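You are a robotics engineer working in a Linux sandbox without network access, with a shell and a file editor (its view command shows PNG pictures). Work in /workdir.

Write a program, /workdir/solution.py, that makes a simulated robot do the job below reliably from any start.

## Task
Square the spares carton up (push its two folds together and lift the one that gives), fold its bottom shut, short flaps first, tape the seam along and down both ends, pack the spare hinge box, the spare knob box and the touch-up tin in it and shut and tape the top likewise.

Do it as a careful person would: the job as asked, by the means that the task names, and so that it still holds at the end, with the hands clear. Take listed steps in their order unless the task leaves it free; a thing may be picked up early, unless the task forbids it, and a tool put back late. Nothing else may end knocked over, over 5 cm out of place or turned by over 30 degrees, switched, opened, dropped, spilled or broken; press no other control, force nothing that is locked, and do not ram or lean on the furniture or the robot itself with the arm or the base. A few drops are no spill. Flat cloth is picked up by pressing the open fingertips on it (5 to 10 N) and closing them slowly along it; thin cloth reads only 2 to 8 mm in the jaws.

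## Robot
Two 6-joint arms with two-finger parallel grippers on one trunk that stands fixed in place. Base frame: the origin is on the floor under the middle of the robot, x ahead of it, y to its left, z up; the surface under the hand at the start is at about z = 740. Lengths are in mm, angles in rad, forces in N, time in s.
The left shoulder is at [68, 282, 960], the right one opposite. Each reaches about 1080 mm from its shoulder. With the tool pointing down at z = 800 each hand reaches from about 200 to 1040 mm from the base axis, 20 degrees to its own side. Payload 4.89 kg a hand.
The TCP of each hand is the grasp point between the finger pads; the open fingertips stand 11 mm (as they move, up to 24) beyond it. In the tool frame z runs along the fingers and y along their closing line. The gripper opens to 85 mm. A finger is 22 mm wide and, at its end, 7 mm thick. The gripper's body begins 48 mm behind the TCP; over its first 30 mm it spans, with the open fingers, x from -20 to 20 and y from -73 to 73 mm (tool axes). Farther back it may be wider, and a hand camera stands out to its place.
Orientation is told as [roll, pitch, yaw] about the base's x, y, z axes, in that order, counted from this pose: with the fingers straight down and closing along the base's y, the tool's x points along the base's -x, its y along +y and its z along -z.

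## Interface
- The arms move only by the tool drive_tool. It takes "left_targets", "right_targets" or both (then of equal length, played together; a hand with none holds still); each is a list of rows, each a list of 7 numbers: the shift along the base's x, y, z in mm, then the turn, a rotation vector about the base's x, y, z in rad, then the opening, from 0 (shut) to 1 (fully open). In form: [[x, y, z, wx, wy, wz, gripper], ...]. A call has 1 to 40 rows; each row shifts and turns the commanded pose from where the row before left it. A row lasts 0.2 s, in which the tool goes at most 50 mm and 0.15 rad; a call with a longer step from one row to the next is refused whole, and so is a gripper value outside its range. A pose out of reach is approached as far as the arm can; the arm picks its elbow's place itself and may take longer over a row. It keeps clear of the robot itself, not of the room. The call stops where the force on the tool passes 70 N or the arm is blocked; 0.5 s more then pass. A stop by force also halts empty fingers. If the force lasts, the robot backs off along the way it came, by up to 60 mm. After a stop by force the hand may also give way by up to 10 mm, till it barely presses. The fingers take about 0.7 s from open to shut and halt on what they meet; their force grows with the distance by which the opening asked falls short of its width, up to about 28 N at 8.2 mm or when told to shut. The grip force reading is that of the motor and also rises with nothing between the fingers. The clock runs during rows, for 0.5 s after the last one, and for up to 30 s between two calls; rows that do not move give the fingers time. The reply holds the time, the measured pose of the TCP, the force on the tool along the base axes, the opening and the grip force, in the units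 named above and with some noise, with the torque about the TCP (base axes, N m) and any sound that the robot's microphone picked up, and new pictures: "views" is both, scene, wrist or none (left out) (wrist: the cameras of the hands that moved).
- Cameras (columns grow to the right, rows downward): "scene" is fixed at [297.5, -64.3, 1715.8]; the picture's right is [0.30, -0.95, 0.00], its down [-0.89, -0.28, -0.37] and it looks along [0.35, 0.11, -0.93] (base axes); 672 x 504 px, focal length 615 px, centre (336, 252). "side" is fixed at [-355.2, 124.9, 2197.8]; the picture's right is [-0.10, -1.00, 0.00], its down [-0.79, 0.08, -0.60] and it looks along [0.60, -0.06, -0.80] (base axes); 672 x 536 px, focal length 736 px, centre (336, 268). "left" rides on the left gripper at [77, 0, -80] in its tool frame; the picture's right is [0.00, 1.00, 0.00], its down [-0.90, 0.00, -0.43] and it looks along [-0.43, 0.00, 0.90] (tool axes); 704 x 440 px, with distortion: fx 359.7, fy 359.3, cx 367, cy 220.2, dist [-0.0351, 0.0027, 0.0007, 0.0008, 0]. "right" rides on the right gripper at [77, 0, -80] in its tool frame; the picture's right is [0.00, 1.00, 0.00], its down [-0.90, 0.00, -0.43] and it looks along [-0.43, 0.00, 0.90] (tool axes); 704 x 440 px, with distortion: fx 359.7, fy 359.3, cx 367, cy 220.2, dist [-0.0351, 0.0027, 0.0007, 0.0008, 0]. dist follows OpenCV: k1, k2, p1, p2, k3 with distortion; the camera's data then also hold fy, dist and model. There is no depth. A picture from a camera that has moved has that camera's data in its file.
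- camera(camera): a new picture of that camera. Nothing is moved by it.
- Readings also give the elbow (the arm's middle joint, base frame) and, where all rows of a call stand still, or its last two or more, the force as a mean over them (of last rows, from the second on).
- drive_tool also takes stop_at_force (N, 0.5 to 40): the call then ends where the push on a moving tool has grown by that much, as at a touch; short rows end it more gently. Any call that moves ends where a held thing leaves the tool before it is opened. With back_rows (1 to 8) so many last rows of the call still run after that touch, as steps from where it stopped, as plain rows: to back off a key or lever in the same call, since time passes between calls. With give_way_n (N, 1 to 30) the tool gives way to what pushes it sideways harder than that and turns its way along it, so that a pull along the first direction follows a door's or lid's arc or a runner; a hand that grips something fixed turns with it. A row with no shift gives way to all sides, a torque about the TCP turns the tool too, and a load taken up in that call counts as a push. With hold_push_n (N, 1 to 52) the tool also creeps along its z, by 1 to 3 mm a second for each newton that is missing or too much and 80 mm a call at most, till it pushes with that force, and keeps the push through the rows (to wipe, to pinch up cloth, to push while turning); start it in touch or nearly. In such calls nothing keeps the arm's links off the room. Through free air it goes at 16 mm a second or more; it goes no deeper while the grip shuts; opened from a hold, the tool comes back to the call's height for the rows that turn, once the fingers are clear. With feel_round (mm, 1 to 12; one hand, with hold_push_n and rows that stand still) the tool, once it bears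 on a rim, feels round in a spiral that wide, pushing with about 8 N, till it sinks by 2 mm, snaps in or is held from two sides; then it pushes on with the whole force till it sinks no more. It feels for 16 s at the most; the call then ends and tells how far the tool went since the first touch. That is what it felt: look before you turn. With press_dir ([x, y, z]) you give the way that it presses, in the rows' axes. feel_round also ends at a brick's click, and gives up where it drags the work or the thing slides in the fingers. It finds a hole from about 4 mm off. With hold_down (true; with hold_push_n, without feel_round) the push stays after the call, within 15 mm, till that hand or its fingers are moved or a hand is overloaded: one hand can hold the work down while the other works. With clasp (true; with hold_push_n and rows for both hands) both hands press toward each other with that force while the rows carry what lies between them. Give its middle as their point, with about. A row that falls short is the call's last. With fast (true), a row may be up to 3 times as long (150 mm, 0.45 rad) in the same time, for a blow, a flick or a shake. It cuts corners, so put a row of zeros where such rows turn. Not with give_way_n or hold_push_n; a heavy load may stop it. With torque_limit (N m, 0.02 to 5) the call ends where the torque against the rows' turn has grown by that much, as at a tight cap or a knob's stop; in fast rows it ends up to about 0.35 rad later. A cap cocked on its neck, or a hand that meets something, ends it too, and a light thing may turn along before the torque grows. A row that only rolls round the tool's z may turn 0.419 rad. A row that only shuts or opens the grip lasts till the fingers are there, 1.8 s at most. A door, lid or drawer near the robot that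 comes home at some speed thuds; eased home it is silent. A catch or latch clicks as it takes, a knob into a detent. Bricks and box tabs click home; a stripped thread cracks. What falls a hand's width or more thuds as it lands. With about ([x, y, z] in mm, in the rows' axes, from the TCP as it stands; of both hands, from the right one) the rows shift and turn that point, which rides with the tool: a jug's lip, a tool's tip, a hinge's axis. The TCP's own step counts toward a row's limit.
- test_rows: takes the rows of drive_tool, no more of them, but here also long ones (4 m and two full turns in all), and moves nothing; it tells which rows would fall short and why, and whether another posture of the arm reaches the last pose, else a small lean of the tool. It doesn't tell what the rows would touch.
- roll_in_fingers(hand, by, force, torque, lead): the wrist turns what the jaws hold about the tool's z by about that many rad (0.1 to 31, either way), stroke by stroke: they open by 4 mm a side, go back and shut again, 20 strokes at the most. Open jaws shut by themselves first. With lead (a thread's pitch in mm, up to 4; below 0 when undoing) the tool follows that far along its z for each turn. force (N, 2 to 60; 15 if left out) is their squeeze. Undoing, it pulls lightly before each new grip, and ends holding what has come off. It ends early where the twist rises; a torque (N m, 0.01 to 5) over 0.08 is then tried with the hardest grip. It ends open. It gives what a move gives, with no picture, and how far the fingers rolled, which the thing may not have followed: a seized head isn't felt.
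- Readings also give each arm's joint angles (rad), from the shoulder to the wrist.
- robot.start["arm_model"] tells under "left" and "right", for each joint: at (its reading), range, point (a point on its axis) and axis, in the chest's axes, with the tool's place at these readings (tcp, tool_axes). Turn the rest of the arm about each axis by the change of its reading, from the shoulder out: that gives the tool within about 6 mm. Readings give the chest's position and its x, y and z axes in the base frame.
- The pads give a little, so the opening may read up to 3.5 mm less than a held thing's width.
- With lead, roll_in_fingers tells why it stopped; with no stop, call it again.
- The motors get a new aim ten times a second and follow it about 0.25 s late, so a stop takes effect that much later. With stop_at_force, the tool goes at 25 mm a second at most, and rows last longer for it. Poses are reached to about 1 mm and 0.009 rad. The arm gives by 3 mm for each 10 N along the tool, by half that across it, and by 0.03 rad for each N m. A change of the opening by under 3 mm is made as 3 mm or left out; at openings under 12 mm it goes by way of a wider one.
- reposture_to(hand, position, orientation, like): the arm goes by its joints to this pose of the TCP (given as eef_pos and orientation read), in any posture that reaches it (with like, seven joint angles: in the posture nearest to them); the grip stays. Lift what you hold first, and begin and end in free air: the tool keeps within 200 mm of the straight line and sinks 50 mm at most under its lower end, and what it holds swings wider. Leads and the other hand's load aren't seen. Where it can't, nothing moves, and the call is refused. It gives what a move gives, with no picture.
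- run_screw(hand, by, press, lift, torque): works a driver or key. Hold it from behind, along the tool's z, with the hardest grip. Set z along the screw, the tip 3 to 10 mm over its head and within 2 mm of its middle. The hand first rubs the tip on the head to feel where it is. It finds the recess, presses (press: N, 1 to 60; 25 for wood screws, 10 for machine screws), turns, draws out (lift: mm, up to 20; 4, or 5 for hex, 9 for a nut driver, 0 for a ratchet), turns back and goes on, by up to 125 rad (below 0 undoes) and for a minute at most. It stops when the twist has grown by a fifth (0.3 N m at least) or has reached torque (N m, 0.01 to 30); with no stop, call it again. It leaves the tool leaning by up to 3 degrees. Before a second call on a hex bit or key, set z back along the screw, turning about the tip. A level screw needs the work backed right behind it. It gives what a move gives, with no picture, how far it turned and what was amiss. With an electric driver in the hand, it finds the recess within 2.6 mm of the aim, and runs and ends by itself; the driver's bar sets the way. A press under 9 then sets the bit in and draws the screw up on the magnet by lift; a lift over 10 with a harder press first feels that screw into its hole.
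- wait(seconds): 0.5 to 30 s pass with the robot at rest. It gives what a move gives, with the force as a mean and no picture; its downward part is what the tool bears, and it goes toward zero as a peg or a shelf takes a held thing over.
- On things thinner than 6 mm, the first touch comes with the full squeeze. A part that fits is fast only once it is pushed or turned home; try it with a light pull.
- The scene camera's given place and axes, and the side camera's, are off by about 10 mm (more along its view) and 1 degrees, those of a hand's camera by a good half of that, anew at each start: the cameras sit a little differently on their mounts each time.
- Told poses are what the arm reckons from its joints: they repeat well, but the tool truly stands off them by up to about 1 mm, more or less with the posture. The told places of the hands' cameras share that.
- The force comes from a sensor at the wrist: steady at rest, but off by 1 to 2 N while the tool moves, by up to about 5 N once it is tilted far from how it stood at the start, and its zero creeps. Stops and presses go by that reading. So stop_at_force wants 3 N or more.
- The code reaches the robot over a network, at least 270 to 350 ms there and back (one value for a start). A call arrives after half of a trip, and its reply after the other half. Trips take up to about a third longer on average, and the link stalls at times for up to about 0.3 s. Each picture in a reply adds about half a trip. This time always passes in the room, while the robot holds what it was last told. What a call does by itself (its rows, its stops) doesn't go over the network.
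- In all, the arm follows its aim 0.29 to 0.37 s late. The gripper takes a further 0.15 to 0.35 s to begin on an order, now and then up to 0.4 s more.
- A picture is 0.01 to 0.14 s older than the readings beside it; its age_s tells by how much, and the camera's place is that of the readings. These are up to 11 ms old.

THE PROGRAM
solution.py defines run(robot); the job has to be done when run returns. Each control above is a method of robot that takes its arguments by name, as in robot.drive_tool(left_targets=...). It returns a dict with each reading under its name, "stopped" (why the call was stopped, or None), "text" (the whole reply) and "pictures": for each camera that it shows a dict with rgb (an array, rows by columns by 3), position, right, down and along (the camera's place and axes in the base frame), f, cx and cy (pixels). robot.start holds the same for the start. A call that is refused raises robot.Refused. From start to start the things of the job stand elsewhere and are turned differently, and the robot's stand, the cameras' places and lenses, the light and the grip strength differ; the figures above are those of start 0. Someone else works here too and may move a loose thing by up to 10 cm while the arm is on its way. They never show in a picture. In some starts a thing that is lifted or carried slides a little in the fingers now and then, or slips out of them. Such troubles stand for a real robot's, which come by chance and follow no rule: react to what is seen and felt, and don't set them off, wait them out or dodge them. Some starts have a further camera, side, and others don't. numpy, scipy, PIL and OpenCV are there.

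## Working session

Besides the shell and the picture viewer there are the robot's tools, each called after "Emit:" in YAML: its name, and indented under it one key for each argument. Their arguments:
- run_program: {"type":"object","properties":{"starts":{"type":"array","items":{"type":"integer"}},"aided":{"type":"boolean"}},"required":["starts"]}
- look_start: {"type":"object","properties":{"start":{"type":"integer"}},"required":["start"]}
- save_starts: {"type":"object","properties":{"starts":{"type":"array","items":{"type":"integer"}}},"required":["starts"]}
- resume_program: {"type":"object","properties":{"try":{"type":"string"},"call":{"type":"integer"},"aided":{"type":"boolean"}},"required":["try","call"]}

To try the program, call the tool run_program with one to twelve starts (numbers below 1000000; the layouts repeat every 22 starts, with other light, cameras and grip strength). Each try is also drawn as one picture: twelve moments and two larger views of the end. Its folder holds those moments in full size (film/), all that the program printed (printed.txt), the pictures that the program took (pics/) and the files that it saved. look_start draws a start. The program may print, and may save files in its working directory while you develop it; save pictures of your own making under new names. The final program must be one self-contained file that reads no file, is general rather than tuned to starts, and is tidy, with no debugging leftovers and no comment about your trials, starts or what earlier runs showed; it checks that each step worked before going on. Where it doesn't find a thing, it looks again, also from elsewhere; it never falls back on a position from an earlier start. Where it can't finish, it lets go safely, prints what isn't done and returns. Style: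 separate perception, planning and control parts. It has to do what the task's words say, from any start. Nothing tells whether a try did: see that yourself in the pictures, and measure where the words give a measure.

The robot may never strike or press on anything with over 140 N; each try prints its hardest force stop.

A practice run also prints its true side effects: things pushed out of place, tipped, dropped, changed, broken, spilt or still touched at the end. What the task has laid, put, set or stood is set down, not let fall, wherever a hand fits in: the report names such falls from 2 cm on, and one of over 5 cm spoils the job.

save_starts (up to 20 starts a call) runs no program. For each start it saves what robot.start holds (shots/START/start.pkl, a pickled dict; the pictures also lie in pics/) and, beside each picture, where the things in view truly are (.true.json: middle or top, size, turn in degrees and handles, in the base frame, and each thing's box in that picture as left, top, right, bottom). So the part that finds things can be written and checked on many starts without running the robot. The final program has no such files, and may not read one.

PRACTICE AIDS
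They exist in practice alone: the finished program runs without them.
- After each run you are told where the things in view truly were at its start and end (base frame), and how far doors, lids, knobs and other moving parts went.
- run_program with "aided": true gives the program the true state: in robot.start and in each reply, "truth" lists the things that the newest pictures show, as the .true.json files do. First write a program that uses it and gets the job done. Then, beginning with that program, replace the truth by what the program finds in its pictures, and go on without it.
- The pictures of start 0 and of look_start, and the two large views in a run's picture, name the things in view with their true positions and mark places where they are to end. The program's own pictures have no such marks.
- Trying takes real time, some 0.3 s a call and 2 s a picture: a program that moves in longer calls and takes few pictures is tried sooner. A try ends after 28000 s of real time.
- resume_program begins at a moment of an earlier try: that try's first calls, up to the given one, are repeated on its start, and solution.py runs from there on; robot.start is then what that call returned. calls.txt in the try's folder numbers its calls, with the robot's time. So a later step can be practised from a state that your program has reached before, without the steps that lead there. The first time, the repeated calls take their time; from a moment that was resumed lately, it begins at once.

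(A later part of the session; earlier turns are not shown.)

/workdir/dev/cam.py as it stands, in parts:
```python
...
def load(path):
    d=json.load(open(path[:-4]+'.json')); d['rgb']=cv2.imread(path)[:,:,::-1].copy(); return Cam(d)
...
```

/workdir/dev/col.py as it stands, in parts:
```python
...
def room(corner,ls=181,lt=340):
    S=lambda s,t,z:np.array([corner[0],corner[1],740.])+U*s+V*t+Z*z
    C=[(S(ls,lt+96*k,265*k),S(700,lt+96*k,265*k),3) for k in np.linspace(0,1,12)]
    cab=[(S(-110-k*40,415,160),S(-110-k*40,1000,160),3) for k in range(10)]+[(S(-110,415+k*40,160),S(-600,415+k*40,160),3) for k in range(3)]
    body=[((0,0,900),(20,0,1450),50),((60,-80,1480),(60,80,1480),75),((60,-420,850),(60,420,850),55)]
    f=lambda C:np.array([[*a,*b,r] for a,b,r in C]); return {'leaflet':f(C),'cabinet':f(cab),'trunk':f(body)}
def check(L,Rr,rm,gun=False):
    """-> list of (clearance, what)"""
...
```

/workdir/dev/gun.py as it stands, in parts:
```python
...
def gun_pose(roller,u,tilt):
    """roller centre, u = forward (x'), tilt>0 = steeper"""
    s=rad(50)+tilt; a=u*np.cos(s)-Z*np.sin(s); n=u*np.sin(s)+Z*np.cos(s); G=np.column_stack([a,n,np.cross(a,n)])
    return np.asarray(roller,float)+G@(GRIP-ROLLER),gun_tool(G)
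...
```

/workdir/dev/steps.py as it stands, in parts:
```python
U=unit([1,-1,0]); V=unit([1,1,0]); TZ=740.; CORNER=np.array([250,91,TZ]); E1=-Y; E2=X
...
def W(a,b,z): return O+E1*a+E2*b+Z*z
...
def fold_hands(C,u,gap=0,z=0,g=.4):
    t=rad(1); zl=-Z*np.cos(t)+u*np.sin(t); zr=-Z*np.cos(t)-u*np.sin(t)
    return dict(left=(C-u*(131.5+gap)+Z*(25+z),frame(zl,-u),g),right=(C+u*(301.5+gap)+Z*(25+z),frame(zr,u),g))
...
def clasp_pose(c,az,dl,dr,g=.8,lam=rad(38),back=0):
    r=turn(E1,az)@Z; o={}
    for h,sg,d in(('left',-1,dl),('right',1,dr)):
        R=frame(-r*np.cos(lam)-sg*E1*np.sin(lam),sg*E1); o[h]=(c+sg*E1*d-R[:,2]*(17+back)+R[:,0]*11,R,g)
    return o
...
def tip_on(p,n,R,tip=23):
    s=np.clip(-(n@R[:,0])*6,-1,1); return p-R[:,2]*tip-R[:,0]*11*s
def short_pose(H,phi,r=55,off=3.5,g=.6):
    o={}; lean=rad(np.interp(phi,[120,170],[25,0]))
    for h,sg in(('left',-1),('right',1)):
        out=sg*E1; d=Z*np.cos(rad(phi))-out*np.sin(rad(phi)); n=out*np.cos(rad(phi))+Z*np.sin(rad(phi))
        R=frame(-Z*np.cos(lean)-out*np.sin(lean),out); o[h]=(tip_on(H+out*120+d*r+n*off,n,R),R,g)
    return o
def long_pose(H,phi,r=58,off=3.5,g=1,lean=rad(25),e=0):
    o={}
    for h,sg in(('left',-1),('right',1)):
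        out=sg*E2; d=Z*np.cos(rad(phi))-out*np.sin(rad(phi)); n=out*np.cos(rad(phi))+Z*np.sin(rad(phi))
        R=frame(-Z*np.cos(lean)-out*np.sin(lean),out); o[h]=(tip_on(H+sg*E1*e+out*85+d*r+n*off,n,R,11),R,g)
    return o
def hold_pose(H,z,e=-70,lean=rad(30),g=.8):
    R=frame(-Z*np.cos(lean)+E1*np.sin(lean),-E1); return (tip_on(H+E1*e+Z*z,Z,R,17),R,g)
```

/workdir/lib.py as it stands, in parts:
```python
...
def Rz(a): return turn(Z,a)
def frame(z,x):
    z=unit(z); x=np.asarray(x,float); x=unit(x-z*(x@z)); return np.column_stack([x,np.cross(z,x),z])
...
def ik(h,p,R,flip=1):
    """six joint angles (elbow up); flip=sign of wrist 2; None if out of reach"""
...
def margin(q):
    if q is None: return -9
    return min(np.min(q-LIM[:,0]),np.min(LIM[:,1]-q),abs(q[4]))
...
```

```bash
cd /workdir; cat dev/kin.py dev/bot.py dev/gun.py dev/steps.py
```

```text
import numpy as np, cv2, json, math
from scipy.spatial.transform import Rotation as Rot
np.set_printoptions(precision=2,suppress=True,linewidth=200)
R0=np.diag([-1.,1.,-1.]); X,Y,Z=np.eye(3); rad=np.radians; deg=np.degrees
def unit(v): v=np.asarray(v,float); return v/np.linalg.norm(v)
def turn(axis,a): return Rot.from_rotvec(unit(axis)*a).as_matrix()
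def Rz(a): return turn(Z,a)
def frame(z,x):
    z=unit(z); x=np.asarray(x,float); x=unit(x-z*(x@z)); return np.column_stack([x,np.cross(z,x),z])
def frame_zy(z,y):
    z=unit(z); y=np.asarray(y,float); y=unit(y-z*(y@z)); return np.column_stack([np.cross(y,z),y,z])
LIM=np.array([[-2.967,2.967],[-1.658,1.955],[0.035,2.862],[-1.152,4.765],[-2.967,2.967],[-3.054,3.054]])
MIR=np.diag([1.,-1,1])
def _rx(a): c,s=math.cos(a),math.sin(a); return np.array([[1,0,0],[0,c,-s],[0,s,c]])
def _ry(a): c,s=math.cos(a),math.sin(a); return np.array([[c,0,s],[0,1,0],[-s,0,c]])
def _rz(a): c,s=math.cos(a),math.sin(a); return np.array([[c,-s,0],[s,c,0],[0,0,1]])
RT0=np.array([[-1,0,0],[0,0,1],[0,1,0.]])
def fk(h,q):
    """points: shoulder, elbow(out), elbow(in), wrist1, wrist2, wrist3, tcp ; R"""
    b=np.array([60,-420,960.]); A=_rz(q[0]); B=A@_ry(q[1]); C=B@_ry(q[2]); D=C@_ry(-q[3]); E=D@_rx(-q[4]); R=E@_ry(q[5])@RT0
    sh=b+A@[0,138,0]; e1=sh+B@[0,0,425]; e2=e1+A@[0,-131,0]; w1=e2+C@[0,0,392]; w2=w1+A@[0,127,0]; w3=w2+D@[100,0,0]; t=w3+R[:,2]*242
    P=np.array([sh,e1,e2,w1,w2,w3,t])
    if h=='left': return P@MIR, MIR@R@MIR
    return P,R
def ik(h,p,R,flip=1):
    """six joint angles (elbow up); flip=sign of wrist 2; None if out of reach"""
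    p=np.asarray(p,float)
    if h=='left': p=MIR@p; R=MIR@R@MIR
    w=p-R[:,2]*242-[60,-420,960]; r=math.hypot(w[0],w[1])
    if r<140: return None
    q0=math.atan2(w[1],w[0])-math.asin(134/r); A=_rz(q0); w=A.T@w; M=A.T@R@RT0.T
    q4=flip*math.acos(max(-1,min(1,M[1,1]))); 
    # M = Ry(a) Rx(-q4) Ry(q5)
    s=-math.sin(q4)
    if abs(s)<1e-6: return None
    a=math.atan2(M[0,1]/s,M[2,1]/s); q5=math.atan2(M[1,0]/s,-M[1,2]/s)
    x=w[0]-100*math.cos(a); z=w[2]+100*math.sin(a); d2=x*x+z*z; c=(d2-425**2-392**2)/(2*425*392)
    if abs(c)>1: return None
    q2=math.acos(c); q1=math.atan2(x,z)-math.atan2(392*math.sin(q2),425+392*c); q3=(q1+q2-a+1.335)%(2*math.pi)-1.335
    return np.array([q0,q1,q2,q3,q4,q5])
def margin(q):
    if q is None: return -9
    return min(np.min(q-LIM[:,0]),np.min(LIM[:,1]-q),abs(q[4]))
def q6(q7): return np.delete(np.array(q7,float),2)
def q7(q): return [float(x) for x in np.insert(q,2,0)]
CT=Rot.from_matrix(np.column_stack([[0,1,0],[-0.9028,0,-0.43],[-0.43,0,0.9028]])).as_matrix()
def look_pose(eye,at,right):
    a=unit(np.subtract(at,eye)); r=np.asarray(right,float); r=unit(r-a*(r@a)); R=np.column_stack([r,np.cross(a,r),a])@CT.T
    return np.array(eye,float)-R@[77,0,-80],R
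class Bot:
    def __init__(s,robot):
        s.r=robot; s.last=robot.start; s.g={h:min(1,max(0,robot.start[h+'_width']/85.)) for h in('left','right')}; s.n=0
        s.cmd={h:s.pose(h) for h in('left','right')}; s.T={}; s.note(robot.start)
    def note(s,rep):
        for t in rep.get('truth') or []: s.T[t['name'].replace('spares carton','c').strip()]=t
    def pose(s,h):
        return np.array(s.last[h+'_eef_pos'],float), Rot.from_euler('xyz',s.last[h+'_orientation']).as_matrix()@R0
    def q(s,h): return q6(s.last[h+'_joint angles'])
    def F(s,h): return np.array(s.last[h+'_contact_force'])
    def rows(s,cur,wps,step,astep):
        hs=list(wps); out={h:[] for h in hs}; cur=dict(cur); g=dict(s.g)
        for k in range(len(wps[hs[0]])):
            n=1; D={}
            for h in hs:
                w=wps[h][k]; p,R=np.asarray(w[0],float),w[1]
                if len(w)>2 and w[2] is not None: g[h]=w[2]
                m=margin(ik(h,p,R,np.sign(s.q(h)[4])))
                if m<0.02: print('WARN reach',h,p,round(m,2))
                dp=p-cur[h][0]; rv=Rot.from_matrix(R@cur[h][1].T).as_rotvec(); D[h]=(dp,rv)
                n=max(n,int(np.ceil(np.linalg.norm(dp)/step)),int(np.ceil(np.linalg.norm(rv)/astep))); cur[h]=(p,R)
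            for h in hs: out[h]+= [[*map(float,D[h][0]/n),*map(float,D[h][1]/n),float(g[h])]]*n
        return out,cur,g
    def go(s,left=None,right=None,step=45,astep=0.14,hold=0,**kw):
        wps={h:(w if isinstance(w,list) else [w]) for h,w in(('left',left),('right',right)) if w is not None}
        out,cur,g=s.rows({h:s.cmd[h] for h in wps},wps,step,astep)
        for h in out: out[h]+=[[0,0,0,0,0,0,float(g[h])]]*hold
        N=len(next(iter(out.values()))); s.g=g
        for i in range(0,N,40):
            s.last=s.r.drive_tool(**{h+'_targets':out[h][i:i+40] for h in out},**kw); s.note(s.last); s.n+=1
            if s.last['stopped']:
                print('STOP',s.last['stopped'])
                for h in out: s.cmd[h]=s.pose(h)
                return s.last
        s.cmd.update(cur)
        for h in out:
            e=np.linalg.norm(s.pose(h)[0]-cur[h][0])
            if e>16: print('off',h,s.pose(h)[0]-cur[h][0]); s.cmd[h]=s.pose(h)
        return s.last
    def goj(s,left=None,right=None,n=10,**kw):
        w={}
        for h,t in(('left',left),('right',right)):
            if t is None: continue
            q0=s.q(h); q1=ik(h,t[0],t[1],np.sign(q0[4])); w[h]=[]
            for k in range(1,n): P,R=fk(h,q0+(q1-q0)*k/n); w[h].append((P[-1],R,*t[2:]))
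            w[h].append(t)
        return s.go(**w,**kw)
    def by(s,h,d,g=None,**kw): return s.go(**{h:(s.cmd[h][0]+d,s.cmd[h][1],g)},**kw)
    def grip(s,h,g): return s.go(**{h:(*s.cmd[h],g)},hold=1)
    def repost(s,h,p,R,flip=1):
        q=ik(h,p,R,flip); print('repost',h,q)
        s.last=s.r.reposture_to(hand=h,position=[float(x) for x in p],orientation=[float(x) for x in Rot.from_matrix(R@R0.T).as_euler('xyz')],like=q7(q)); s.cmd[h]=(np.array(p,float),R); s.n+=1
        if s.last['stopped']: print('STOP',s.last['stopped']); s.cmd[h]=s.pose(h)
    def show(s,tag='',hs=('left','right')):
        L=s.last
        print(tag,'#%d'%s.n,*[f"| {h[0]} p{np.round(L[h+'_eef_pos']).astype(int)} F{L[h+'_contact_force']} T{L[h+'_torque']} w{L[h+'_width']}/{L[h+'_grip_force']}" for h in hs], *[f'{k}:{L[k]}' for k in L if 'sound' in k or 'hear' in k])
    def cam(s,c):
        r=s.r.camera(camera=c); s.n+=1; s.note(r); return r
    def look(s,h,eye,at,right):
        s.go(**{h:look_pose(eye,at,right)}); return s.cam(h)
    def state(s,c='scene',tag=''):
        r=s.cam(c); o=[]
        for t in sorted(r.get('truth',[]),key=lambda t:t['name']):
            n=t['name'].replace('spares carton','').strip()
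            if 'now' in t: o.append(''.join(w[0] for w in n.split())+'=%g'%t['now'])
            elif n=='' or 'gun' in n: o.append(f"{n[-3:]}{[int(x) for x in t['centre']]} y{t['yaw']:.0f} t{t['tilt']}")
        print(tag,'#%d'%s.n,*o); return r
TAU=rad(48); GA=-56.; ROLLER=np.array([141.5,-50.5,0]); GRIP=np.array([GA,-16.5,0])
def gun_tool(G,tau=TAU):
    a,n,z=G.T; return frame(-z*np.cos(tau)+a*np.sin(tau),a)
def gun_pose(roller,u,tilt):
    """roller centre, u = forward (x'), tilt>0 = steeper"""
    s=rad(50)+tilt; a=u*np.cos(s)-Z*np.sin(s); n=u*np.sin(s)+Z*np.cos(s); G=np.column_stack([a,n,np.cross(a,n)])
    return np.asarray(roller,float)+G@(GRIP-ROLLER),gun_tool(G)
def gun_grasp(c,yaw):
    G=Rz(yaw); return np.asarray(c,float)+G@GRIP,gun_tool(G)
U=unit([1,-1,0]); V=unit([1,1,0]); TZ=740.; CORNER=np.array([250,91,TZ]); E1=-Y; E2=X
def st(s,t,z=0): return CORNER+U*s+V*t+Z*z
O=st(270,140)
def W(a,b,z): return O+E1*a+E2*b+Z*z
def park(b):
    for name,w,t in (('spare knob box',52,680),('touch-up tin',52,590),('spare hinge box',54,500)):
        T=b.T[name]; c=np.array(T['centre']); x=Rz(rad(T['yaw']))@X if 'box' in name else -U
        if x@-U<0: x=-x
        R=frame(-Z,x); p=np.array([c[0],c[1],TZ+27]); q=st(90,t,27); R2=frame(-Z,-U)
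        b.go(left=[(p+Z*90,R,1),(p,R,1)]); b.grip('left',(w-5)/85); b.show('grip',['left'])
        b.go(left=[(p+Z*60,R),(q+Z*60,R2),(q+Z*1,R2)],step=35); b.grip('left',.9); b.by('left',Z*90)
def fold_hands(C,u,gap=0,z=0,g=.4):
    t=rad(1); zl=-Z*np.cos(t)+u*np.sin(t); zr=-Z*np.cos(t)-u*np.sin(t)
    return dict(left=(C-u*(131.5+gap)+Z*(25+z),frame(zl,-u),g),right=(C+u*(301.5+gap)+Z*(25+z),frame(zr,u),g))
def slide(b):
    c=b.T['c']; C=np.array([*c['centre'][:2],TZ]); yaw=rad(c['yaw']); u=Rz(yaw)@X
    b.go(**fold_hands(C,u,12,100)); b.go(**fold_hands(C,u,12,0),step=25)
    b.go(**fold_hands(C,u,-1),step=4,hold=2); b.show('folds')
    w=[fold_hands(C+(O-C)*k/6,Rz(yaw+(rad(-90)-yaw)*k/6)@X,-1) for k in range(1,7)]
    b.go(left=[x['left'] for x in w],right=[x['right'] for x in w],step=20,hold=2); b.show('slid'); b.state()
def arc(b):
    u,v=E1,E2; H=fold_hands(O,u); pl,Rl,_=H['left']; R=H['right'][1]; b.g={'left':.4,'right':.4}
    def corner(a): return O+u*120+Z*4+170*(u*np.cos(rad(a))+Z*np.sin(rad(a)))
    def rgt(a,sq=0,up=0):
        lam=rad(np.interp(a,[25,90,150],[0,42,55])); Rr=turn(v,-lam)@R
        return (corner(a)+Rr[:,0]*(np.interp(a,[6,45],[11.5,14])-sq)-Rr[:,2]*(np.interp(a,[6,45],[14,10])+up),Rr)
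    def lft(t,sq=0):
        T=turn(v,-rad(t)); e=np.array([0,0,-23])-u*11; return (pl+e-T@e+u*sq,T@Rl)
    A=[30,40,50,60,70,80,90,100]
    b.go(left=[lft(0,3),lft(0,1)]+[lft(np.interp(a,[30,100],[0,30])) for a in A],right=[rgt(12,3),rgt(20,1)]+[rgt(a) for a in A],step=10); b.show('100')
    p,Rt=b.cmd['left']; b.go(left=[(p-u*25+Z*8,Rt),(p-u*100+Z*100,Rt)],step=25)
    b.go(right=[rgt(a) for a in (110,120,130)],step=10,hold=1,stop_at_force=12); b.show('130',['right']); b.state()
    b.go(right=[rgt(a,up=np.interp(a,[50,130],[6,0])) for a in (120,110,100,90,80,70,60,50)],step=15); b.by('right',u*40+Z*40); b.state()
def seq(L): return {h:[x[h] for x in L] for h in L[0]}
def clasp_pose(c,az,dl,dr,g=.8,lam=rad(38),back=0):
    r=turn(E1,az)@Z; o={}
    for h,sg,d in(('left',-1,dl),('right',1,dr)):
        R=frame(-r*np.cos(lam)-sg*E1*np.sin(lam),sg*E1); o[h]=(c+sg*E1*d-R[:,2]*(17+back)+R[:,0]*11,R,g)
    return o
def stand(b):
    c=W(0,0,88); a0=rad(45)
    b.goj(**clasp_pose(c,a0,150,215,back=100)); b.go(**clasp_pose(c,a0,140,205)); print(b.q('left'),b.q('right')); b.cam('side')
    b.go(**clasp_pose(c,a0,130,130),step=12,hold=2); b.show('near'); b.state()
    b.go(**clasp_pose(c,a0,123,123),step=3,hold=2); b.show('clasp'); b.state()
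    b.go(**clasp_pose(c,a0,120.5,120.5),step=3,hold=2); b.show('clasp'); b.state(); b.cam('side')
    b.go(**seq([clasp_pose(W(0,0,z),rad(a),120.5,120.5) for a,z in ((45,150),(30,170),(15,180),(0,180),(-15,180),(-30,170),(-45,150))]),step=20,astep=.1); b.show('up'); b.state()
    b.go(**clasp_pose(W(0,0,136),-a0,120.5,120.5),step=4,hold=2); b.show('down'); b.state()
    b.go(**clasp_pose(W(0,0,136),-a0,150,150),step=5); b.go(**clasp_pose(W(0,0,136),-a0,170,170,back=100)); b.state(); b.cam('side')
def tip_on(p,n,R,tip=23):
    s=np.clip(-(n@R[:,0])*6,-1,1); return p-R[:,2]*tip-R[:,0]*11*s
def short_pose(H,phi,r=55,off=3.5,g=.6):
    o={}; lean=rad(np.interp(phi,[120,170],[25,0]))
    for h,sg in(('left',-1),('right',1)):
        out=sg*E1; d=Z*np.cos(rad(phi))-out*np.sin(rad(phi)); n=out*np.cos(rad(phi))+Z*np.sin(rad(phi))
        R=frame(-Z*np.cos(lean)-out*np.sin(lean),out); o[h]=(tip_on(H+out*120+d*r+n*off,n,R),R,g)
    return o
def long_pose(H,phi,r=58,off=3.5,g=1,lean=rad(25),e=0):
    o={}
    for h,sg in(('left',-1),('right',1)):
        out=sg*E2; d=Z*np.cos(rad(phi))-out*np.sin(rad(phi)); n=out*np.cos(rad(phi))+Z*np.sin(rad(phi))
        R=frame(-Z*np.cos(lean)-out*np.sin(lean),out); o[h]=(tip_on(H+sg*E1*e+out*85+d*r+n*off,n,R,11),R,g)
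    return o
def hold_pose(H,z,e=-70,lean=rad(30),g=.8):
    R=frame(-Z*np.cos(lean)+E1*np.sin(lean),-E1); return (tip_on(H+E1*e+Z*z,Z,R,17),R,g)
```

```bash
cd /workdir; cat dev/col.py dev/cam.py; cat /tmp/t.py; cat dev/e17.py
```

```text
def segd(A,B):
    """min distance between capsule sets A,B: arrays (n,7) p,q,r"""
    A=np.asarray(A,float); B=np.asarray(B,float); t=np.linspace(0,1,14)[None,:,None]
    P=A[:,None,:3]*(1-t)+A[:,None,3:6]*t; P=P[:,:,None,:]; a=B[None,None,:,:3]; d=B[None,None,:,3:6]-a
    k=np.clip(((P-a)*d).sum(-1)/np.maximum((d*d).sum(-1),1e-9),0,1)[...,None]
    D=np.linalg.norm(P-a-k*d,axis=-1).min(1)-A[:,6,None]-B[None,:,6]; i=np.unravel_index(D.argmin(),D.shape); return D[i],i
NAMES=['shoulder','upper','elbow','fore','w1','w2','w3','body','link','cam','fing']
def caps(h,p,R,g=1):
    q=ik(h,p,R)
    if q is None: return None
    P,_=fk(h,q); sh,e1,e2,w1,w2,w3,t=P; x,y,z=R.T; b=np.array([60,420 if h=='left' else -420,960.])
    C=[(b,sh,65),(sh,e1,60),(e1,e2,60),(e2,w1,45),(w1-unit(w2-w1)*10,w2,50),(w2-unit(w3-w2)*15,w3,48),(w3-z*15,t-z*140,46),(t-z*140,t-z*95,44),(t-z*50-y*50,t-z*50+y*50,24),(t-z*85+x*40,t-z*85+x*80,26),(t-y*(42*g),t+y*42*g,13)]
    return np.array([[*a,*b_,r] for a,b_,r in C])
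def gun_caps(p,R):
    # gun frame from the tool pose
    z=R[:,2]; x=R[:,0]; a=z*np.sin(TAU)+x*np.cos(TAU); zg=-z*np.cos(TAU)+x*np.sin(TAU); n=np.cross(zg,a); o=p-a*GA+n*16.5
    C=[(o-a*140-n*16.5,o-a*30-n*16.5,20),(o+a*33+n*7.5,o+a*33+n*7.5,62),(o+a*141-n*50-zg*15,o+a*141-n*50+zg*15,16),(o+a*60-n*30-zg*25,o+a*130-n*35-zg*25,14)]
    return np.array([[*a_,*b_,r] for a_,b_,r in C])
def room(corner,ls=181,lt=340):
    S=lambda s,t,z:np.array([corner[0],corner[1],740.])+U*s+V*t+Z*z
    C=[(S(ls,lt+96*k,265*k),S(700,lt+96*k,265*k),3) for k in np.linspace(0,1,12)]
    cab=[(S(-110-k*40,415,160),S(-110-k*40,1000,160),3) for k in range(10)]+[(S(-110,415+k*40,160),S(-600,415+k*40,160),3) for k in range(3)]
    body=[((0,0,900),(20,0,1450),50),((60,-80,1480),(60,80,1480),75),((60,-420,850),(60,420,850),55)]
    f=lambda C:np.array([[*a,*b,r] for a,b,r in C]); return {'leaflet':f(C),'cabinet':f(cab),'trunk':f(body)}
def check(L,Rr,rm,gun=False):
    """-> list of (clearance, what)"""
    o=[]; c={}
    for h,w in(('left',L),('right',Rr)):
        if w is None: continue
        q=ik(h,w[0],w[1]); m=margin(q); o.append((m*150 if q is not None else -999,h+' joint'+(' %s'%np.round(q,2) if q is not None else '')))
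        if q is None: continue
        c[h]=caps(h,w[0],w[1])
        for k,B in rm.items():
            d,i=segd(c[h][3:],B); o.append((d,f'{h} {NAMES[i[0]+3]}-{k}'))
    if len(c)==2:
        d,i=segd(c['left'],c['right']); o.append((d,f'L {NAMES[i[0]]}-R {NAMES[i[1]]}'))
    if gun:
        G=gun_caps(Rr[0],Rr[1]); o.append((segd(G,rm['leaflet'])[0],'gun-leaflet'))
        if 'left' in c: d,i=segd(c['left'],G); o.append((d,f'L {NAMES[i[0]]}-gun{i[1]}'))
    return sorted(o)
class Cam:
    def __init__(s,d):
        s.pos=np.array(d['position'],float); M=np.column_stack([d['right'],d['down'],d['along']]); u,_,vt=np.linalg.svd(M); s.R=u@vt
        s.K=np.array([[d['f'],0,d['cx']],[0,d.get('fy',d['f']),d['cy']],[0,0,1.]]); s.dist=np.array(d.get('dist',[0]*5),float); s.rgb=d.get('rgb')
    def px(s,P):
        P=np.asarray(P,float); c=(P.reshape(-1,3)-s.pos)@s.R; x=c[:,0]/c[:,2]; y=c[:,1]/c[:,2]; r2=x*x+y*y; k1,k2,p1,p2,k3=s.dist; k=1+k1*r2+k2*r2*r2
        return np.stack([s.K[0,0]*(x*k+2*p1*x*y+p2*(r2+2*x*x))+s.K[0,2], s.K[1,1]*(y*k+p1*(r2+2*y*y)+2*p2*x*y)+s.K[1,2]],-1).reshape(P.shape[:-1]+(2,))
    def ray(s,uv):
        n=cv2.undistortPoints(np.asarray(uv,float).reshape(-1,1,2),s.K,s.dist).reshape(-1,2); return np.c_[n,np.ones(len(n))]@s.R.T
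    def hit(s,uv,z,n=Z):
        d=s.ray(uv); return s.pos+d*((z-s.pos@n)/(d@n))[:,None]
def load(path):
    d=json.load(open(path[:-4]+'.json')); d['rgb']=cv2.imread(path)[:,:,::-1].copy(); return Cam(d)
def ortho(c,o,ex,ey,w,h,res):
    i,j=np.meshgrid(np.arange(w)-w/2,np.arange(h)-h/2); P=np.asarray(o,float)+res*(i[...,None]*ex+j[...,None]*ey); uv=c.px(P).astype(np.float32)
    return cv2.remap(c.rgb,uv[...,0],uv[...,1],cv2.INTER_CUBIC)
for f in 'kin gun steps col'.split(): exec(open(f'/workdir/dev/{f}.py').read())
import itertools
CS=[(250,91),(202,-7),(284,-81),(320,38),(390,35),(342,-87),(373,-4)]
def ev(cn,psi,s,t,verbose=False):
    O=np.array([*cn,740.])+U*s+V*t; E1=Rz(rad(psi))@X; E2=np.cross(Z,E1); W=lambda a,b,z:O+E1*a+E2*b+Z*z; rm=room(cn)
    G=lambda e,z,t:gun_pose(W(e,0,z),E1,rad(t))
    def far(az,el,e1,top):
        d=(E2*np.cos(rad(az))-E1*np.sin(rad(az)))*np.cos(rad(el))+Z*np.sin(rad(el)); R=frame(-d,Z); return (tip_on(W(e1,62,top),Z,R,20),R)
    best=(-9999,)
    for az,el,e1 in itertools.product((0,30,55),(45,62),(0,)):
        r=[]
        for top in (190,105):
            for g in ((60,top+8,45),(0,top+8,20),(-125,top+5,-12),(-130,top-60,-12),(-130,top-60,12)): r.append(check(far(az,el,e1,top),G(*g),rm,True)[0])
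            r.append(check(None,G(130,top-60,60),rm,True)[0])
        best=max(best,(*min(r),az,el,e1))
    return O,best
for psi in (-65,-55,-45,-35):
  for xc in (560,620,680):
    print(psi,xc,end=': ')
    for cn in CS:
        t=140; s=(xc-cn[0])*2**.5-t; O,b=ev(cn,psi,s,t); print(f'{b[0]:.0f}({b[1][:18]},{b[2]},{b[3]})',end=' ')
    print(flush=True)
def run(robot):
    b=Bot(robot); b.g={'left':.8,'right':0}
    def G(e,z,t): return gun_pose(W(e,-1,z),E1,rad(t))
    b.cmd['right']=G(-100,197.5,0); S=lambda t:(b.show(t,['right']),b.state())
    b.goj(left=(np.array([250,900,1150.]),frame(-Z,-Y)))
    b.go(right=[G(-122,197.5,-4),G(-130,194,-6),G(-134,188,-7),G(-134,175,-7)],step=5,astep=.05,hold=2); S('edge')
    b.go(right=[G(-132,155,-7)],step=5,hold=2); S('down')
    b.go(right=[G(-130,135,-7)],step=5,hold=2); S('down')
    for t in (0,5,10,15):
        b.go(right=[G(-130,135,t)],step=5,astep=.04,hold=2); S('tilt%d'%t)
        if 'snap' in str(b.last.get('heard')): break
    b.go(right=[G(-170,150,t),G(-170,250,t),G(100,330,45)],step=15,hold=2); S('off')
    b.goj(left=look_pose([600,400,1080],W(-125,0,150),X)); b.cam('left')
```

View /workdir/start0/pics/000_side.png

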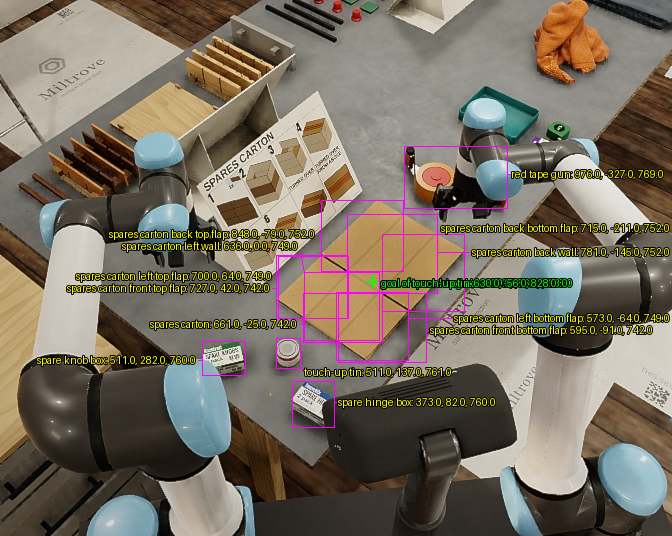

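View /workdir/start0/pics/000_scene.png

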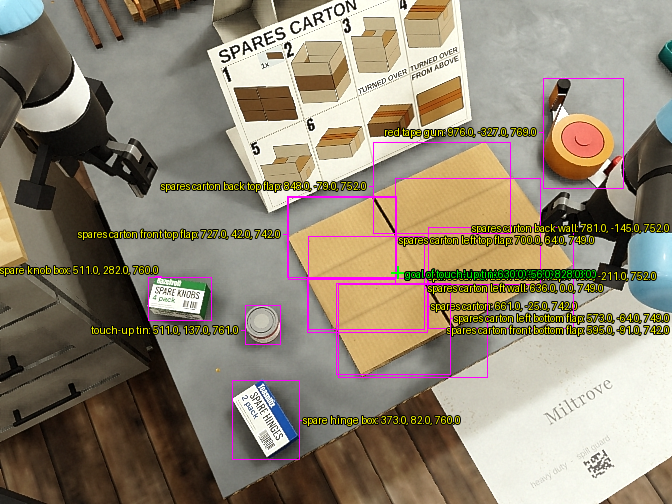

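```bash
cd /workdir; ls runs/026_start0 runs/026_start0/pics runs/026_start0/film; cat runs/026_start0/printed.txt | head -60; cat shots/0/pics/*scene.true.json | head -c 5000; cat dev/e10.py dev/e14.py dev/e15.py dev/e16.py
```

```text
runs/026_start0:
calls.txt
film
film.png
pics
printed.txt
solution.py

runs/026_start0/film:
00_272s.png
01_288s.png
02_288s.png
03_288s.png
04_291s.png
05_294s.png
06_297s.png
07_300s.png
08_302s.png
09_302s.png
10_312s.png
11_320s.png

runs/026_start0/pics:
177_scene.json
177_scene.png
179_scene.json
179_scene.png
181_scene.json
181_scene.png
183_scene.json
183_scene.png
185_scene.json
185_scene.png
187_scene.json
187_scene.png
189_scene.json
189_scene.png
191_left.json
191_left.png
edge #2 | r p[ 539  255 1074] F[-0.3, -0.3, -2.7] T[0.39, 0.19, 0.02] w22.8/27.6 heard:rip
 #3 gun[539, 203, 1049] y-90 t89 [455, -1, 876] y-89 t90 bbf=90.4 btf=1.4 bw=91.8 fbf=90.4 ftf=0.5 lbf=94.9 ltf=-0 lw=88.2 rbf=95.8 rw=88.2
down #4 | r p[ 540  252 1054] F[-0.3, 0.3, -2.8] T[0.4, 0.19, 0.0] w22.8/27.4
 #5 gun[540, 201, 1029] y-90 t89 [454, -3, 876] y-89 t90 bbf=90.4 btf=1.4 bw=91.8 fbf=90.4 ftf=0.5 lbf=94.9 ltf=-0 lw=88.2 rbf=95.8 rw=88.2
down #6 | r p[ 540  250 1034] F[0.2, 0.1, -2.7] T[0.37, 0.23, -0.04] w22.8/27.9
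 #7 gun[539, 199, 1009] y-90 t89 [454, -6, 876] y-88 t90 bbf=90.4 btf=1.3 bw=91.8 fbf=90.4 ftf=0.5 lbf=94.9 ltf=-0 lw=88.2 rbf=95.8 rw=88.2
tilt0 #8 | r p[ 539  229 1047] F[-0.1, 0.5, -3.0] T[0.29, 0.17, -0.05] w22.8/27.4
 #9 gun[539, 182, 1016] y-91 t90 [454, -8, 876] y-88 t90 bbf=90.4 btf=1.3 bw=91.8 fbf=90.4 ftf=0.5 lbf=94.9 ltf=-0 lw=88.2 rbf=95.8 rw=88.2
tilt5 #10 | r p[ 540  214 1056] F[-0.3, 0.1, -3.0] T[0.35, 0.14, 0.02] w22.8/27.2
 #11 gun[539, 169, 1021] y-91 t89 [454, -10, 876] y-88 t90 bbf=90.4 btf=1.3 bw=91.8 fbf=90.4 ftf=0.5 lbf=94.8 ltf=-0 lw=88.2 rbf=95.8 rw=88.2
tilt10 #12 | r p[ 539  198 1062] F[-0.4, 0.6, -3.0] T[0.28, 0.13, -0.03] w22.8/28.0 heard:snap
 #13 gun[539, 156, 1023] y-91 t89 [454, -12, 876] y-88 t90 bbf=90.4 btf=1.3 bw=91.8 fbf=90.4 ftf=0.5 lbf=94.8 ltf=-0 lw=88.2 rbf=95.8 rw=88.2
off #14 | r p[ 540 -154 1263] F[-0.7, -0.2, -2.8] T[0.08, 0.1, 0.01] w22.8/27.7
 #15 gun[540, -166, 1207] y93 t90 rbctd=0 [454, -12, 876] y-88 t90 bbf=90.4 bw=91.8 fbf=90.4 lbf=94.8 rbf=95.8 rw=88.2
{"time_s": 0.0, "things": [{"name": "spares carton", "centre": [661.0, -25.0, 742.0], "size": [240.0, 101.0, 4.0], "yaw": -45.0, "tilt": 0, "foot_top_z": [740.0, 743.0], "box": [307, 278, 427, 332]}, {"name": "spare hinge box", "centre": [373.0, 82.0, 760.0], "size": [100.0, 54.0, 40.0], "yaw": -129.0, "tilt": 0, "foot_top_z": [740.0, 780.0], "box": [232, 380, 299, 459]}, {"name": "spares carton inside", "top": [630.0, -56.0, 828.0], "size": [228.0, 158.0], "yaw": -45.0}, {"name": "spare knob box", "centre": [511.0, 282.0, 760.0], "size": [85.0, 52.0, 40.0], "yaw": -81.0, "tilt": 0, "foot_top_z": [740.0, 780.0], "box": [148, 277, 211, 320]}, {"name": "touch-up tin", "centre": [511.0, 137.0, 761.0], "size": [52.0, 52.0, 42.0], "yaw": 68.0, "tilt": 0, "foot_top_z": [740.0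, 782.0], "box": [245, 305, 280, 344]}, {"name": "spares carton back bottom flap", "centre": [715.0, -211.0, 752.0], "handles": [[718.0, -263.0, 752.0]], "moves": "turns", "axis": [0.71, -0.71, 0.0], "pivot": [745.0, -181.0, 752.0], "now": 0.0, "shut_open": [90.0, 0.0], "box": [428, 227, 573, 328]}, {"name": "spares carton back wall", "centre": [781.0, -145.0, 752.0], "moves": "turns", "axis": [-0.71, -0.71, 0.0], "pivot": [866.0, -230.0, 750.0], "now": 178.0, "shut_open": [90.0, 0.0], "box": [395, 178, 540, 284]}, {"name": "spares carton front bottom flap", "centre": [595.0, -91.0, 742.0], "handles": [[543.0, -88.0, 742.0]], "moves": "turns", "axis": [-0.71, 0.71, 0.0], "pivot": [625.0, -61.0, 742.0], "now": 0.0, "shut_open": [90.0, 0.0], "box": [338, 284, 487, 377]}, {"name": "spares carton left bottom flap", "centre": [573.0, -64.0, 749.0], "handles": [[567.0, -107.0, 750.0]], "moves": "turns", "axis": [0.71, -0.71, 0.03], "pivot": [603.0, -33.0, 749.0], "now": 0.0, "shut_open": [90.0, 0.0], "box": [336, 283, 450, 374]}, {"name": "spares carton back top flap", "centre": [848.0, -79.0, 752.0], "handles": [[872.0, -54.0, 752.0]], "moves": "turns", "axis": [-0.71, 0.71, 0.0], "pivot": [817.0, -109.0, 752.0], "now": 0.0, "shut_open": [90.0, 0.0], "box": [373, 142, 510, 233]}, {"name": "spares carton left wall", "centre": [636.0, 0.0, 749.0], "moves": "turns", "axis": [-0.71, -0.71, 0.0], "pivot": [696.0, -60.0, 750.0], "now": 2.0, "shut_open": [90.0, 0.0], "box": [308, 236, 424, 329]}, {"name": "red tape gun", "centre": [976.0, -327.0, 769.0], "size": [307.0, 125.0, 58.0], "yaw": 55.0, "tilt": 0, "foot_top_z": [740.0, 798.0], "handles": [[936.0, -413.0, 769.0]], "box": [543, 78, 623, 188]}, {"name": "spares carton front top flap", "centre": [727.0, 42.0, 742.0], "handles":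 [[752.0, 66.0, 742.0]], "moves": "turns", "axis": [0.71, -0.71, 0.0], "pivot": [697.0, 11.0, 742.0], "now": 0.0, "shut_open": [90.0, 0.0], "box": [287, 196, 396, 277]}, {"name": "spares carton left top flap", "centre": [700.0, 64.0, 749.0], "handles": [[724.0, 88.0, 749.0]], "moves": "turns", "axis": [-0.71, 0.71, -0.03], "pivot": [669.0, 33.0, 749.0], "now": 0.0, "shut_open": [90.0, 0.0], "box": [288, 197, 395, 279]}]}def run(robot):
    b=Bot(robot); park(b); slide(b)
    for k in range(7):
        b.go(left=(b.cmd['left'][0]+E1*1.2,b.cmd['left'][1]),right=(b.cmd['right'][0]-E1*1.2+Z*2,b.cmd['right'][1]),step=1,hold=2); b.show('R in')
    b.state()
def run(robot):
    b=Bot(robot); H=W(0,-1,183)
    b.go(**seq([short_pose(H,a) for a in (45,75,90,105,120,135,150)]),step=15)
    for A in (160,168):
        r=b.go(**short_pose(H,A),step=5,hold=2,stop_at_force=10); b.show(str(A)); b.state()
    b.go(**seq([short_pose(H,a) for a in (150,135,120,105,90,75)]),step=15); b.state()
    H=W(0,-1,187); b.go(**short_pose(H+Z*70,0,off=20))
    b.goj(**long_pose(H+Z*70,0,off=25,e=110)); b.go(**long_pose(H,0,off=15)); print(b.q('left'),b.q('right')); b.cam('side')
    for A in ((0,5,10),(20,30),(45,60),(75,88)):
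        b.go(**seq([long_pose(H,a) for a in A]),step=8,hold=2); b.show(str(A[-1])); b.state()
    b.cam('side')
    for a in (75,60,45,30): b.go(**long_pose(H,a),step=15)
    b.state()
    b.go(**long_pose(H+Z*60,30,e=200)); b.goj(left=hold_pose(H,90)); b.cam('side')
    b.go(left=hold_pose(H,10),step=10,hold=2); b.show('10'); b.state()
    b.go(left=hold_pose(H,2),step=4,hold=2); b.show('2'); b.state(); b.cam('side')
def run(robot):
    b=Bot(robot); H=W(0,-1,187); b.g['left']=.8; b.cmd['left']=hold_pose(H,2)
    b.go(left=hold_pose(H,-6,lean=rad(45)),step=3,astep=.05,hold=2); b.show('hold',['left'])
    P,R=gun_grasp([976,-327,769.],rad(55))
    b.go(right=(W(330,60,330),frame(-Z,-X),.6)); b.goj(right=(P+Z*150-X*120,R,0.6)); b.go(right=(P-R[:,2]*70,R))
    b.go(right=(P,R),step=20); b.grip('right',0); b.show('grip',['right'])
    b.go(right=[(P+Z*120,R),(P+Z*240-X*150-Y*60,R)],step=20)
    def G(e,z,t): return gun_pose(W(e,-1,z),E1,rad(t))
    b.goj(right=G(200,200,70),step=30,astep=.1); b.go(right=G(150,135,70),hold=3); b.show('near'); b.state(); b.cam('side')
    b.by('right',-E1*25,stop_at_force=4,step=2); b.show('touch'); print(b.last['text'][:300]); print('roller e', 150-(G(150,135,70)[0]-b.pose('right')[0])@E1)
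    b.by('right',-E1*2,hold=3); b.show('press'); b.cam('right')
    b.by('right',Z*20,step=4,hold=2); b.show('up'); b.by('right',Z*20,step=4,hold=2); b.show('up'); r=b.state(); b.cam('side'); b.cam('right')
    print([t['name'] for t in r['truth']])
def run(robot):
    b=Bot(robot); H=W(0,-1,187); b.g={'left':.8,'right':0}
    def G(e,z,t): return gun_pose(W(e,-1,z),E1,rad(t))
    b.cmd['right']=G(128,175,70)
    b.by('left',-Z*4); 
    b.go(right=[G(128,186,62),G(127,193,55),G(122,197,50),G(112,197.5,45)],step=5,astep=.05,hold=2); b.show('edge'); b.state()
    b.go(right=[G(60,197.5,45)],step=8,hold=2); b.show('top'); b.state(); b.cam('left')
    p,R=b.cmd['left']; b.go(left=(p+Z*60-E1*40,R)); b.go(left=(p+Z*60-E1*40,R)); b.show('left up'); b.state(); b.cam('left')
    b.goj(left=look_pose([700,560,1150],W(-60,0,150),-X))
    b.go(right=[G(-20,197.5,30)],step=8,astep=.05,hold=2); b.show('top',['right']); b.state(); b.cam('left')
    b.go(right=[G(-100,197.5,0)],step=8,astep=.05,hold=2); b.show('top',['right']); b.state(); b.cam('left'); b.cam('side')
```

```bash
cd /workdir; cat gunpos.json | head -c 1500; echo; cat > /tmp/t2.py <<'EOF'
for f in 'kin gun steps col'.split(): exec(open(f'/workdir/dev/{f}.py').read())
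import json,glob
gp=json.load(open('/workdir/gunpos.json'))
LAY={}
for k in range(22):
    T={}
    for f in glob.glob(f'/workdir/shots/{k}/pics/*.true.json')+glob.glob(f'/workdir/shots/{k+22}/pics/*.true.json')[:0]:
        for t in json.load(open(f))['things']: T[t['name']]=t
    if str(k) not in gp: continue
    g=np.array(gp[str(k)][:2]); cn=g-(U*816+V*219)[:2]
    c=T.get('spares carton'); LAY[k]=(cn,c,T)
    S=lambda p:np.round([(np.array(p[:2])-cn)@U[:2],(np.array(p[:2])-cn)@V[:2]]).astype(int)
    if c:
        H=fold_hands(np.array([*c['centre'][:2],740.]),Rz(rad(c['yaw']))@X,12,0); H2=fold_hands(np.array([*c['centre'][:2],740.]),Rz(rad(c['yaw']))@X,12,60)
        m=[round(margin(ik(h,*HH[h][:2])),2) for HH in (H,H2) for h in H]
    print(k,np.round(cn),'carton',c and (S(c['centre']),c['yaw'],m),[(n[6:9],*S(T[n]['centre'])) for n in ('spare hinge box','spare knob box','touch-up tin') if n in T])
import pickle; pickle.dump(LAY,open('/tmp/lay.pkl','wb'))
EOF
python3 /tmp/t2.py | sed 's/np.int64//g; s/np.float64//g'
```

```text
{"0": [980.1109348250245, -317.8386758513172, 769.0], "1": [933.5784667067137, -428.68008405624124, 769.0], "2": [1011.4228750063669, -422.23583083718404, 769.0], "3": [1015.6174524602916, -503.1873848224533, 769.0], "4": [1016.4422722719133, -500.6703596869928, 769.0], "5": [1039.8064235778006, -464.2479321771473, 769.0], "6": [1051.5505608609642, -384.57599513804064, 769.0], "7": [1011.7581422272622, -360.6379374373098, 769.0], "8": [1048.8871842477897, -394.74779019744096, 769.0], "9": [1042.8098559359635, -465.7291245404854, 769.0], "10": [1016.6394148689619, -423.55824756241856, 769.0], "12": [1122.3094116169677, -387.6106557534796, 769.0], "13": [1030.7101124371682, -393.46200131921796, 769.0], "14": [1044.590782965382, -389.60691257566873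, 769.0], "15": [1079.051791102613, -434.5226483284157, 769.0], "16": [1073.6660570823344, -509.3550293881681, 769.0], "17": [1079.4775432210372, -417.083679895313, 769.0], "18": [1101.696174172435, -427.95170649693546, 769.0], "19": [1104.8447300052321, -426.1488065861423, 769.0], "20": [1000.5163914577678, -435.6085704488397, 769.0], "21": [1044.993539045798, -398.1062932082743, 769.0]}
0 [248. 104.] carton (array([383, 200]), -45.0, [(1.0), (0.74), (1.03), (0.74)]) [('hin', (104), (72)), ('kno', (60), (311)), ('up ', (163), (209))]
1 [202.  -7.] carton (array([436, 192]), -53.0, [(1.2), (0.65), (1.29), (0.65)]) [('hin', (162), (122)), ('kno', (196), (281)), ('up ', (87), (351))]
2 [280.  -0.] carton (array([380, 196]), -31.0, [(1.21), (0.38), (1.3), (0.3)]) [('hin', (178), (166)), ('kno', (188), (288)), ('up ', (74), (264))]
3 [284. -81.] carton (array([428, 118]), -45.0, [(1.0), (0.41), (1.07), (0.41)]) [('hin', (109), (259)), ('kno', (226), (130)), ('up ', (81), (395))]
4 [285. -79.] carton (array([378, 204]), -45.0, [(1.11), (0.53), (1.19), (0.53)]) [('hin', (195), (97)), ('kno', (44), (189)), ('up ', (209), (253))]
5 [308. -42.] carton (array([335, 226]), -41.0, [(1.2), (0.56), (1.29), (0.51)]) [('hin', (139), (100)), ('kno', (153), (212)), ('up ', (117), (318))]
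6 [320.  38.] carton (array([345, 116]), -23.0, [(1.2), (0.36), (1.23), (0.36)]) [('hin', (114), (107)), ('kno', (68), (351)), ('up ', (250), (345))]
7 [280.  62.] carton (array([413, 206]), -66.0, [(1.18), (0.95), (1.27), (0.95)]) [('hin', (104), (106)), ('kno', (160), (212)), ('up ', (75), (310))]
8 [317.  27.] carton (array([380, 207]), -45.0, [(1.19), (0.44), (1.28), (0.38)]) [('hin', (133), (168)), ('kno', (198), (274)), ('up ', (78), (42))]
9 [311. -44.] carton (array([395, 178]), -33.0, [(1.08), (0.09), (1.16), -9]) [('hin', (101), (83)), ('kno', (90), (296)), ('up ', (181), (208))]
10 [285.  -1.] carton (array([403, 239]), -64.0, [(1.12), (0.89), (1.21), (0.89)]) [('hin', (86), (74)), ('kno', (203), (85)), ('up ', (79), (377))]
12 [390.  35.] carton (array([344, 172]), -56.0, [(1.15), (0.67), (1.23), (0.63)]) [('hin', (64), (311)), ('kno', (139), (164)), ('up ', (185), (324))]
13 [299.  29.] carton (array([394, 219]), -45.0, [(1.19), (0.44), (1.28), (0.38)]) [('hin', (163), (80)), ('kno', (89), (351)), ('up ', (201), (224))]
14 [313.  33.] carton (array([417, 118]), -33.0, [(1.14), (0.41), (1.23), (0.4)]) [('hin', (150), (128)), ('kno', (58), (302)), ('up ', (202), (264))]
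15 [347. -12.] carton (array([405, 207]), -60.0, [(1.02), (0.65), (1.1), (0.6)]) [('hin', (181), (389)), ('kno', (65), (192)), ('up ', (183), (163))]
16 [342. -87.] carton (array([395, 141]), -45.0, [(0.98), (0.47), (1.04), (0.47)]) [('hin', (150), (112)), ('kno', (129), (246)), ('up ', (175), (372))]
17 [348.   5.] carton (array([393, 200]), -45.0, [(1.1), -9, (1.17), -9]) [('hin', (188), (83)), ('kno', (188), (196)), ('up ', (67), (331))]
18 [370.  -6.] carton (array([353,  84]), -38.0, [(1.14), (0.45), (1.22), (0.45)]) [('hin', (142), (306)), ('kno', (88), (154)), ('up ', (114), (22))]
19 [373.  -4.] carton (array([385, 113]), -31.0, [(1.07), -9, (1.15), -9]) [('hin', (165), (98)), ('kno', (131), (209)), ('up ', (296), (306))]
20 [269. -13.] carton (array([407, 221]), -59.0, [(1.14), (0.78), (1.23), (0.78)]) [('hin', (148), (77)), ('kno', (73), (235)), ('up ', (129), (377))]
21 [313.  24.] carton (array([425, 237]), -45.0, [(1.1), -9, (1.18), -9]) [('hin', (189), (134)), ('kno', (73), (312)), ('up ', (182), (321))]
```

```bash
cd /workdir; cat > /tmp/t3.py <<'EOF'
for f in 'kin gun steps col'.split(): exec(open(f'/workdir/dev/{f}.py').read())
import pickle,sys
LAY=pickle.load(open('/tmp/lay.pkl','rb'))
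def far_hold(top,az=45,el=45,e1=0,flip=-1):
    d=(E2*np.cos(rad(az))-E1*np.sin(rad(az)))*np.cos(rad(el))+Z*np.sin(rad(el)); R=frame(-d,flip*Z); return (tip_on(W(e1,62,top),Z,R,20),R)
def ev(cn,psi,s,t):
    global O,E1,E2
    O=np.array([*cn,740.])+U*s+V*t; E1=Rz(rad(psi))@X; E2=np.cross(Z,E1); rm=room(cn)
    G=lambda e,z,t:gun_pose(W(e,0,z),E1,rad(t)); res={}
    def add(k,L,R,gun=False): res[k]=min(res.get(k,(999,'')),check(L,R,rm,gun)[0])
    H=fold_hands(O,E1,12); add('fold',H['left'],H['right'])
    for z in (88,136,54,180):
        for az in (45,-45):
            for d,bk in ((120,0),(165,60)):
                H=clasp_pose(W(0,0,z),rad(az),d,d,back=bk); add('clasp',H['left'],H['right'])
    H=clasp_pose(W(0,0,88),rad(45),150,215,back=60); add('clasp',H['left'],H['right'])
    for top in (187,101):
        for a in (0,90,168 if top>150 else 122): H=short_pose(W(0,0,top-4),a); add('short',H['left'],H['right'])
        for a in (0,45,88): H=long_pose(W(0,0,top),a,off=15 if a==0 else 3.5); add('long',H['left'],H['right'])
        L=hold_pose(W(0,0,top),-4,lean=rad(45))
        for g in ((150,top-55,70),(130,top-55,70),(128,top,62),(60,top+10,45)): add('tapeA',L,G(*g),True)
        L=far_hold(top+3)
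        for g in ((60,top+10,45),(0,top+10,25),(-60,top+10,5),(-125,top+8,-10),(-130,top-55,-10),(-130,top-55,12)): add('tapeB',L,G(*g),True)
    return res
for psi,xc in ((-45,560),(-45,600),(-45,640),(-38,600),(-52,600)):
    print('psi',psi,'xc',xc); worst={}
    for k,(cn,c,T) in LAY.items():
        t=140; s=(xc-cn[0])*2**.5-t; r=ev(cn,psi,s,t)
        for n in r: worst.setdefault(n,[]).append((round(r[n][0]),k,r[n][1][:50]))
    for n in worst: w=sorted(worst[n]); print('  ',n,w[0],w[2][:2],w[10][:2])
EOF
python3 /tmp/t3.py | sed 's/np.int64//g; s/np.float64//g'
```

```text
psi -45 xc 560
   fold (83, 1, 'right joint [-0.15  0.81  1.44  2.23  1.56 -2.5 ]') (85, 4) (105, 19)
   clasp (-999, 0, 'right joint') (-999, 2) (-999, 10)
   short (56, 1, 'L w2-R w1') (57, 4) (77, 13)
   long (-999, 6, 'right joint') (-999, 18) (-65, 5)
   tapeA (59, 12, 'left joint [ 0.15  0.43  2.47  3.58  1.14 -0.48]') (74, 18) (83, 15)
   tapeB (-48, 12, 'L upper-R w3') (-6, 1) (-6, 9)
psi -45 xc 600
   fold (76, 1, 'right joint [-0.19  0.89  1.28  2.15  1.56 -2.55]') (78, 4) (104, 15)
   clasp (-999, 0, 'right joint') (-999, 2) (-999, 10)
   short (48, 1, 'L w2-R w2') (50, 4) (70, 15)
   long (-999, 0, 'right joint') (-999, 12) (-84, 13)
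   tapeA (83, 12, 'left joint [ 0.23  0.5   2.31  3.51  1.19 -0.41]') (99, 18) (105, 7)
   tapeB (-29, 1, 'left w1-leaflet') (-6, 0) (-6, 9)
psi -45 xc 640
   fold (70, 1, 'right joint [-0.23  0.98  1.1   2.06  1.56 -2.59]') (72, 4) (96, 15)
   clasp (-999, 0, 'right joint') (-999, 2) (-999, 10)
   short (41, 1, 'L w2-R w2') (42, 4) (63, 15)
   long (-999, 0, 'right joint') (-999, 3) (-999, 17)
   tapeA (93, 1, 'left w1-leaflet') (105, 2) (105, 14)
   tapeB (-40, 1, 'left w1-leaflet') (-6, 2) (-6, 10)
psi -38 xc 600
   fold (64, 1, 'right joint [-0.15  0.94  1.17  2.1   1.56 -2.63]') (66, 4) (91, 15)
   clasp (-999, 0, 'right joint') (-999, 2) (-999, 10)
   short (35, 1, 'L w2-R w2') (37, 4) (59, 15)
   long (-999, 1, 'left joint') (-999, 4) (-70, 15)
   tapeA (82, 12, 'left joint [ 0.3   0.51  2.31  3.57  1.31 -0.27]') (99, 18) (105, 15)
   tapeB (-11, 1, 'left w1-leaflet') (-6, 2) (-6, 10)
psi -52 xc 600
   fold (88, 1, 'right joint [-0.23  0.83  1.4   2.21  1.56 -2.47]') (90, 4) (117, 12)
   clasp (-999, 0, 'right joint') (-999, 2) (-999, 10)
   short (59, 1, 'L w2-R w1') (61, 4) (82, 15)
   long (-999, 0, 'right joint') (-999, 7) (-85, 9)
   tapeA (85, 12, 'left joint [ 0.17  0.49  2.29  3.42  1.08 -0.57]') (97, 9) (104, 3)
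   tapeB (-52, 12, 'L upper-R w3') (-17, 19) (-6, 5)
```

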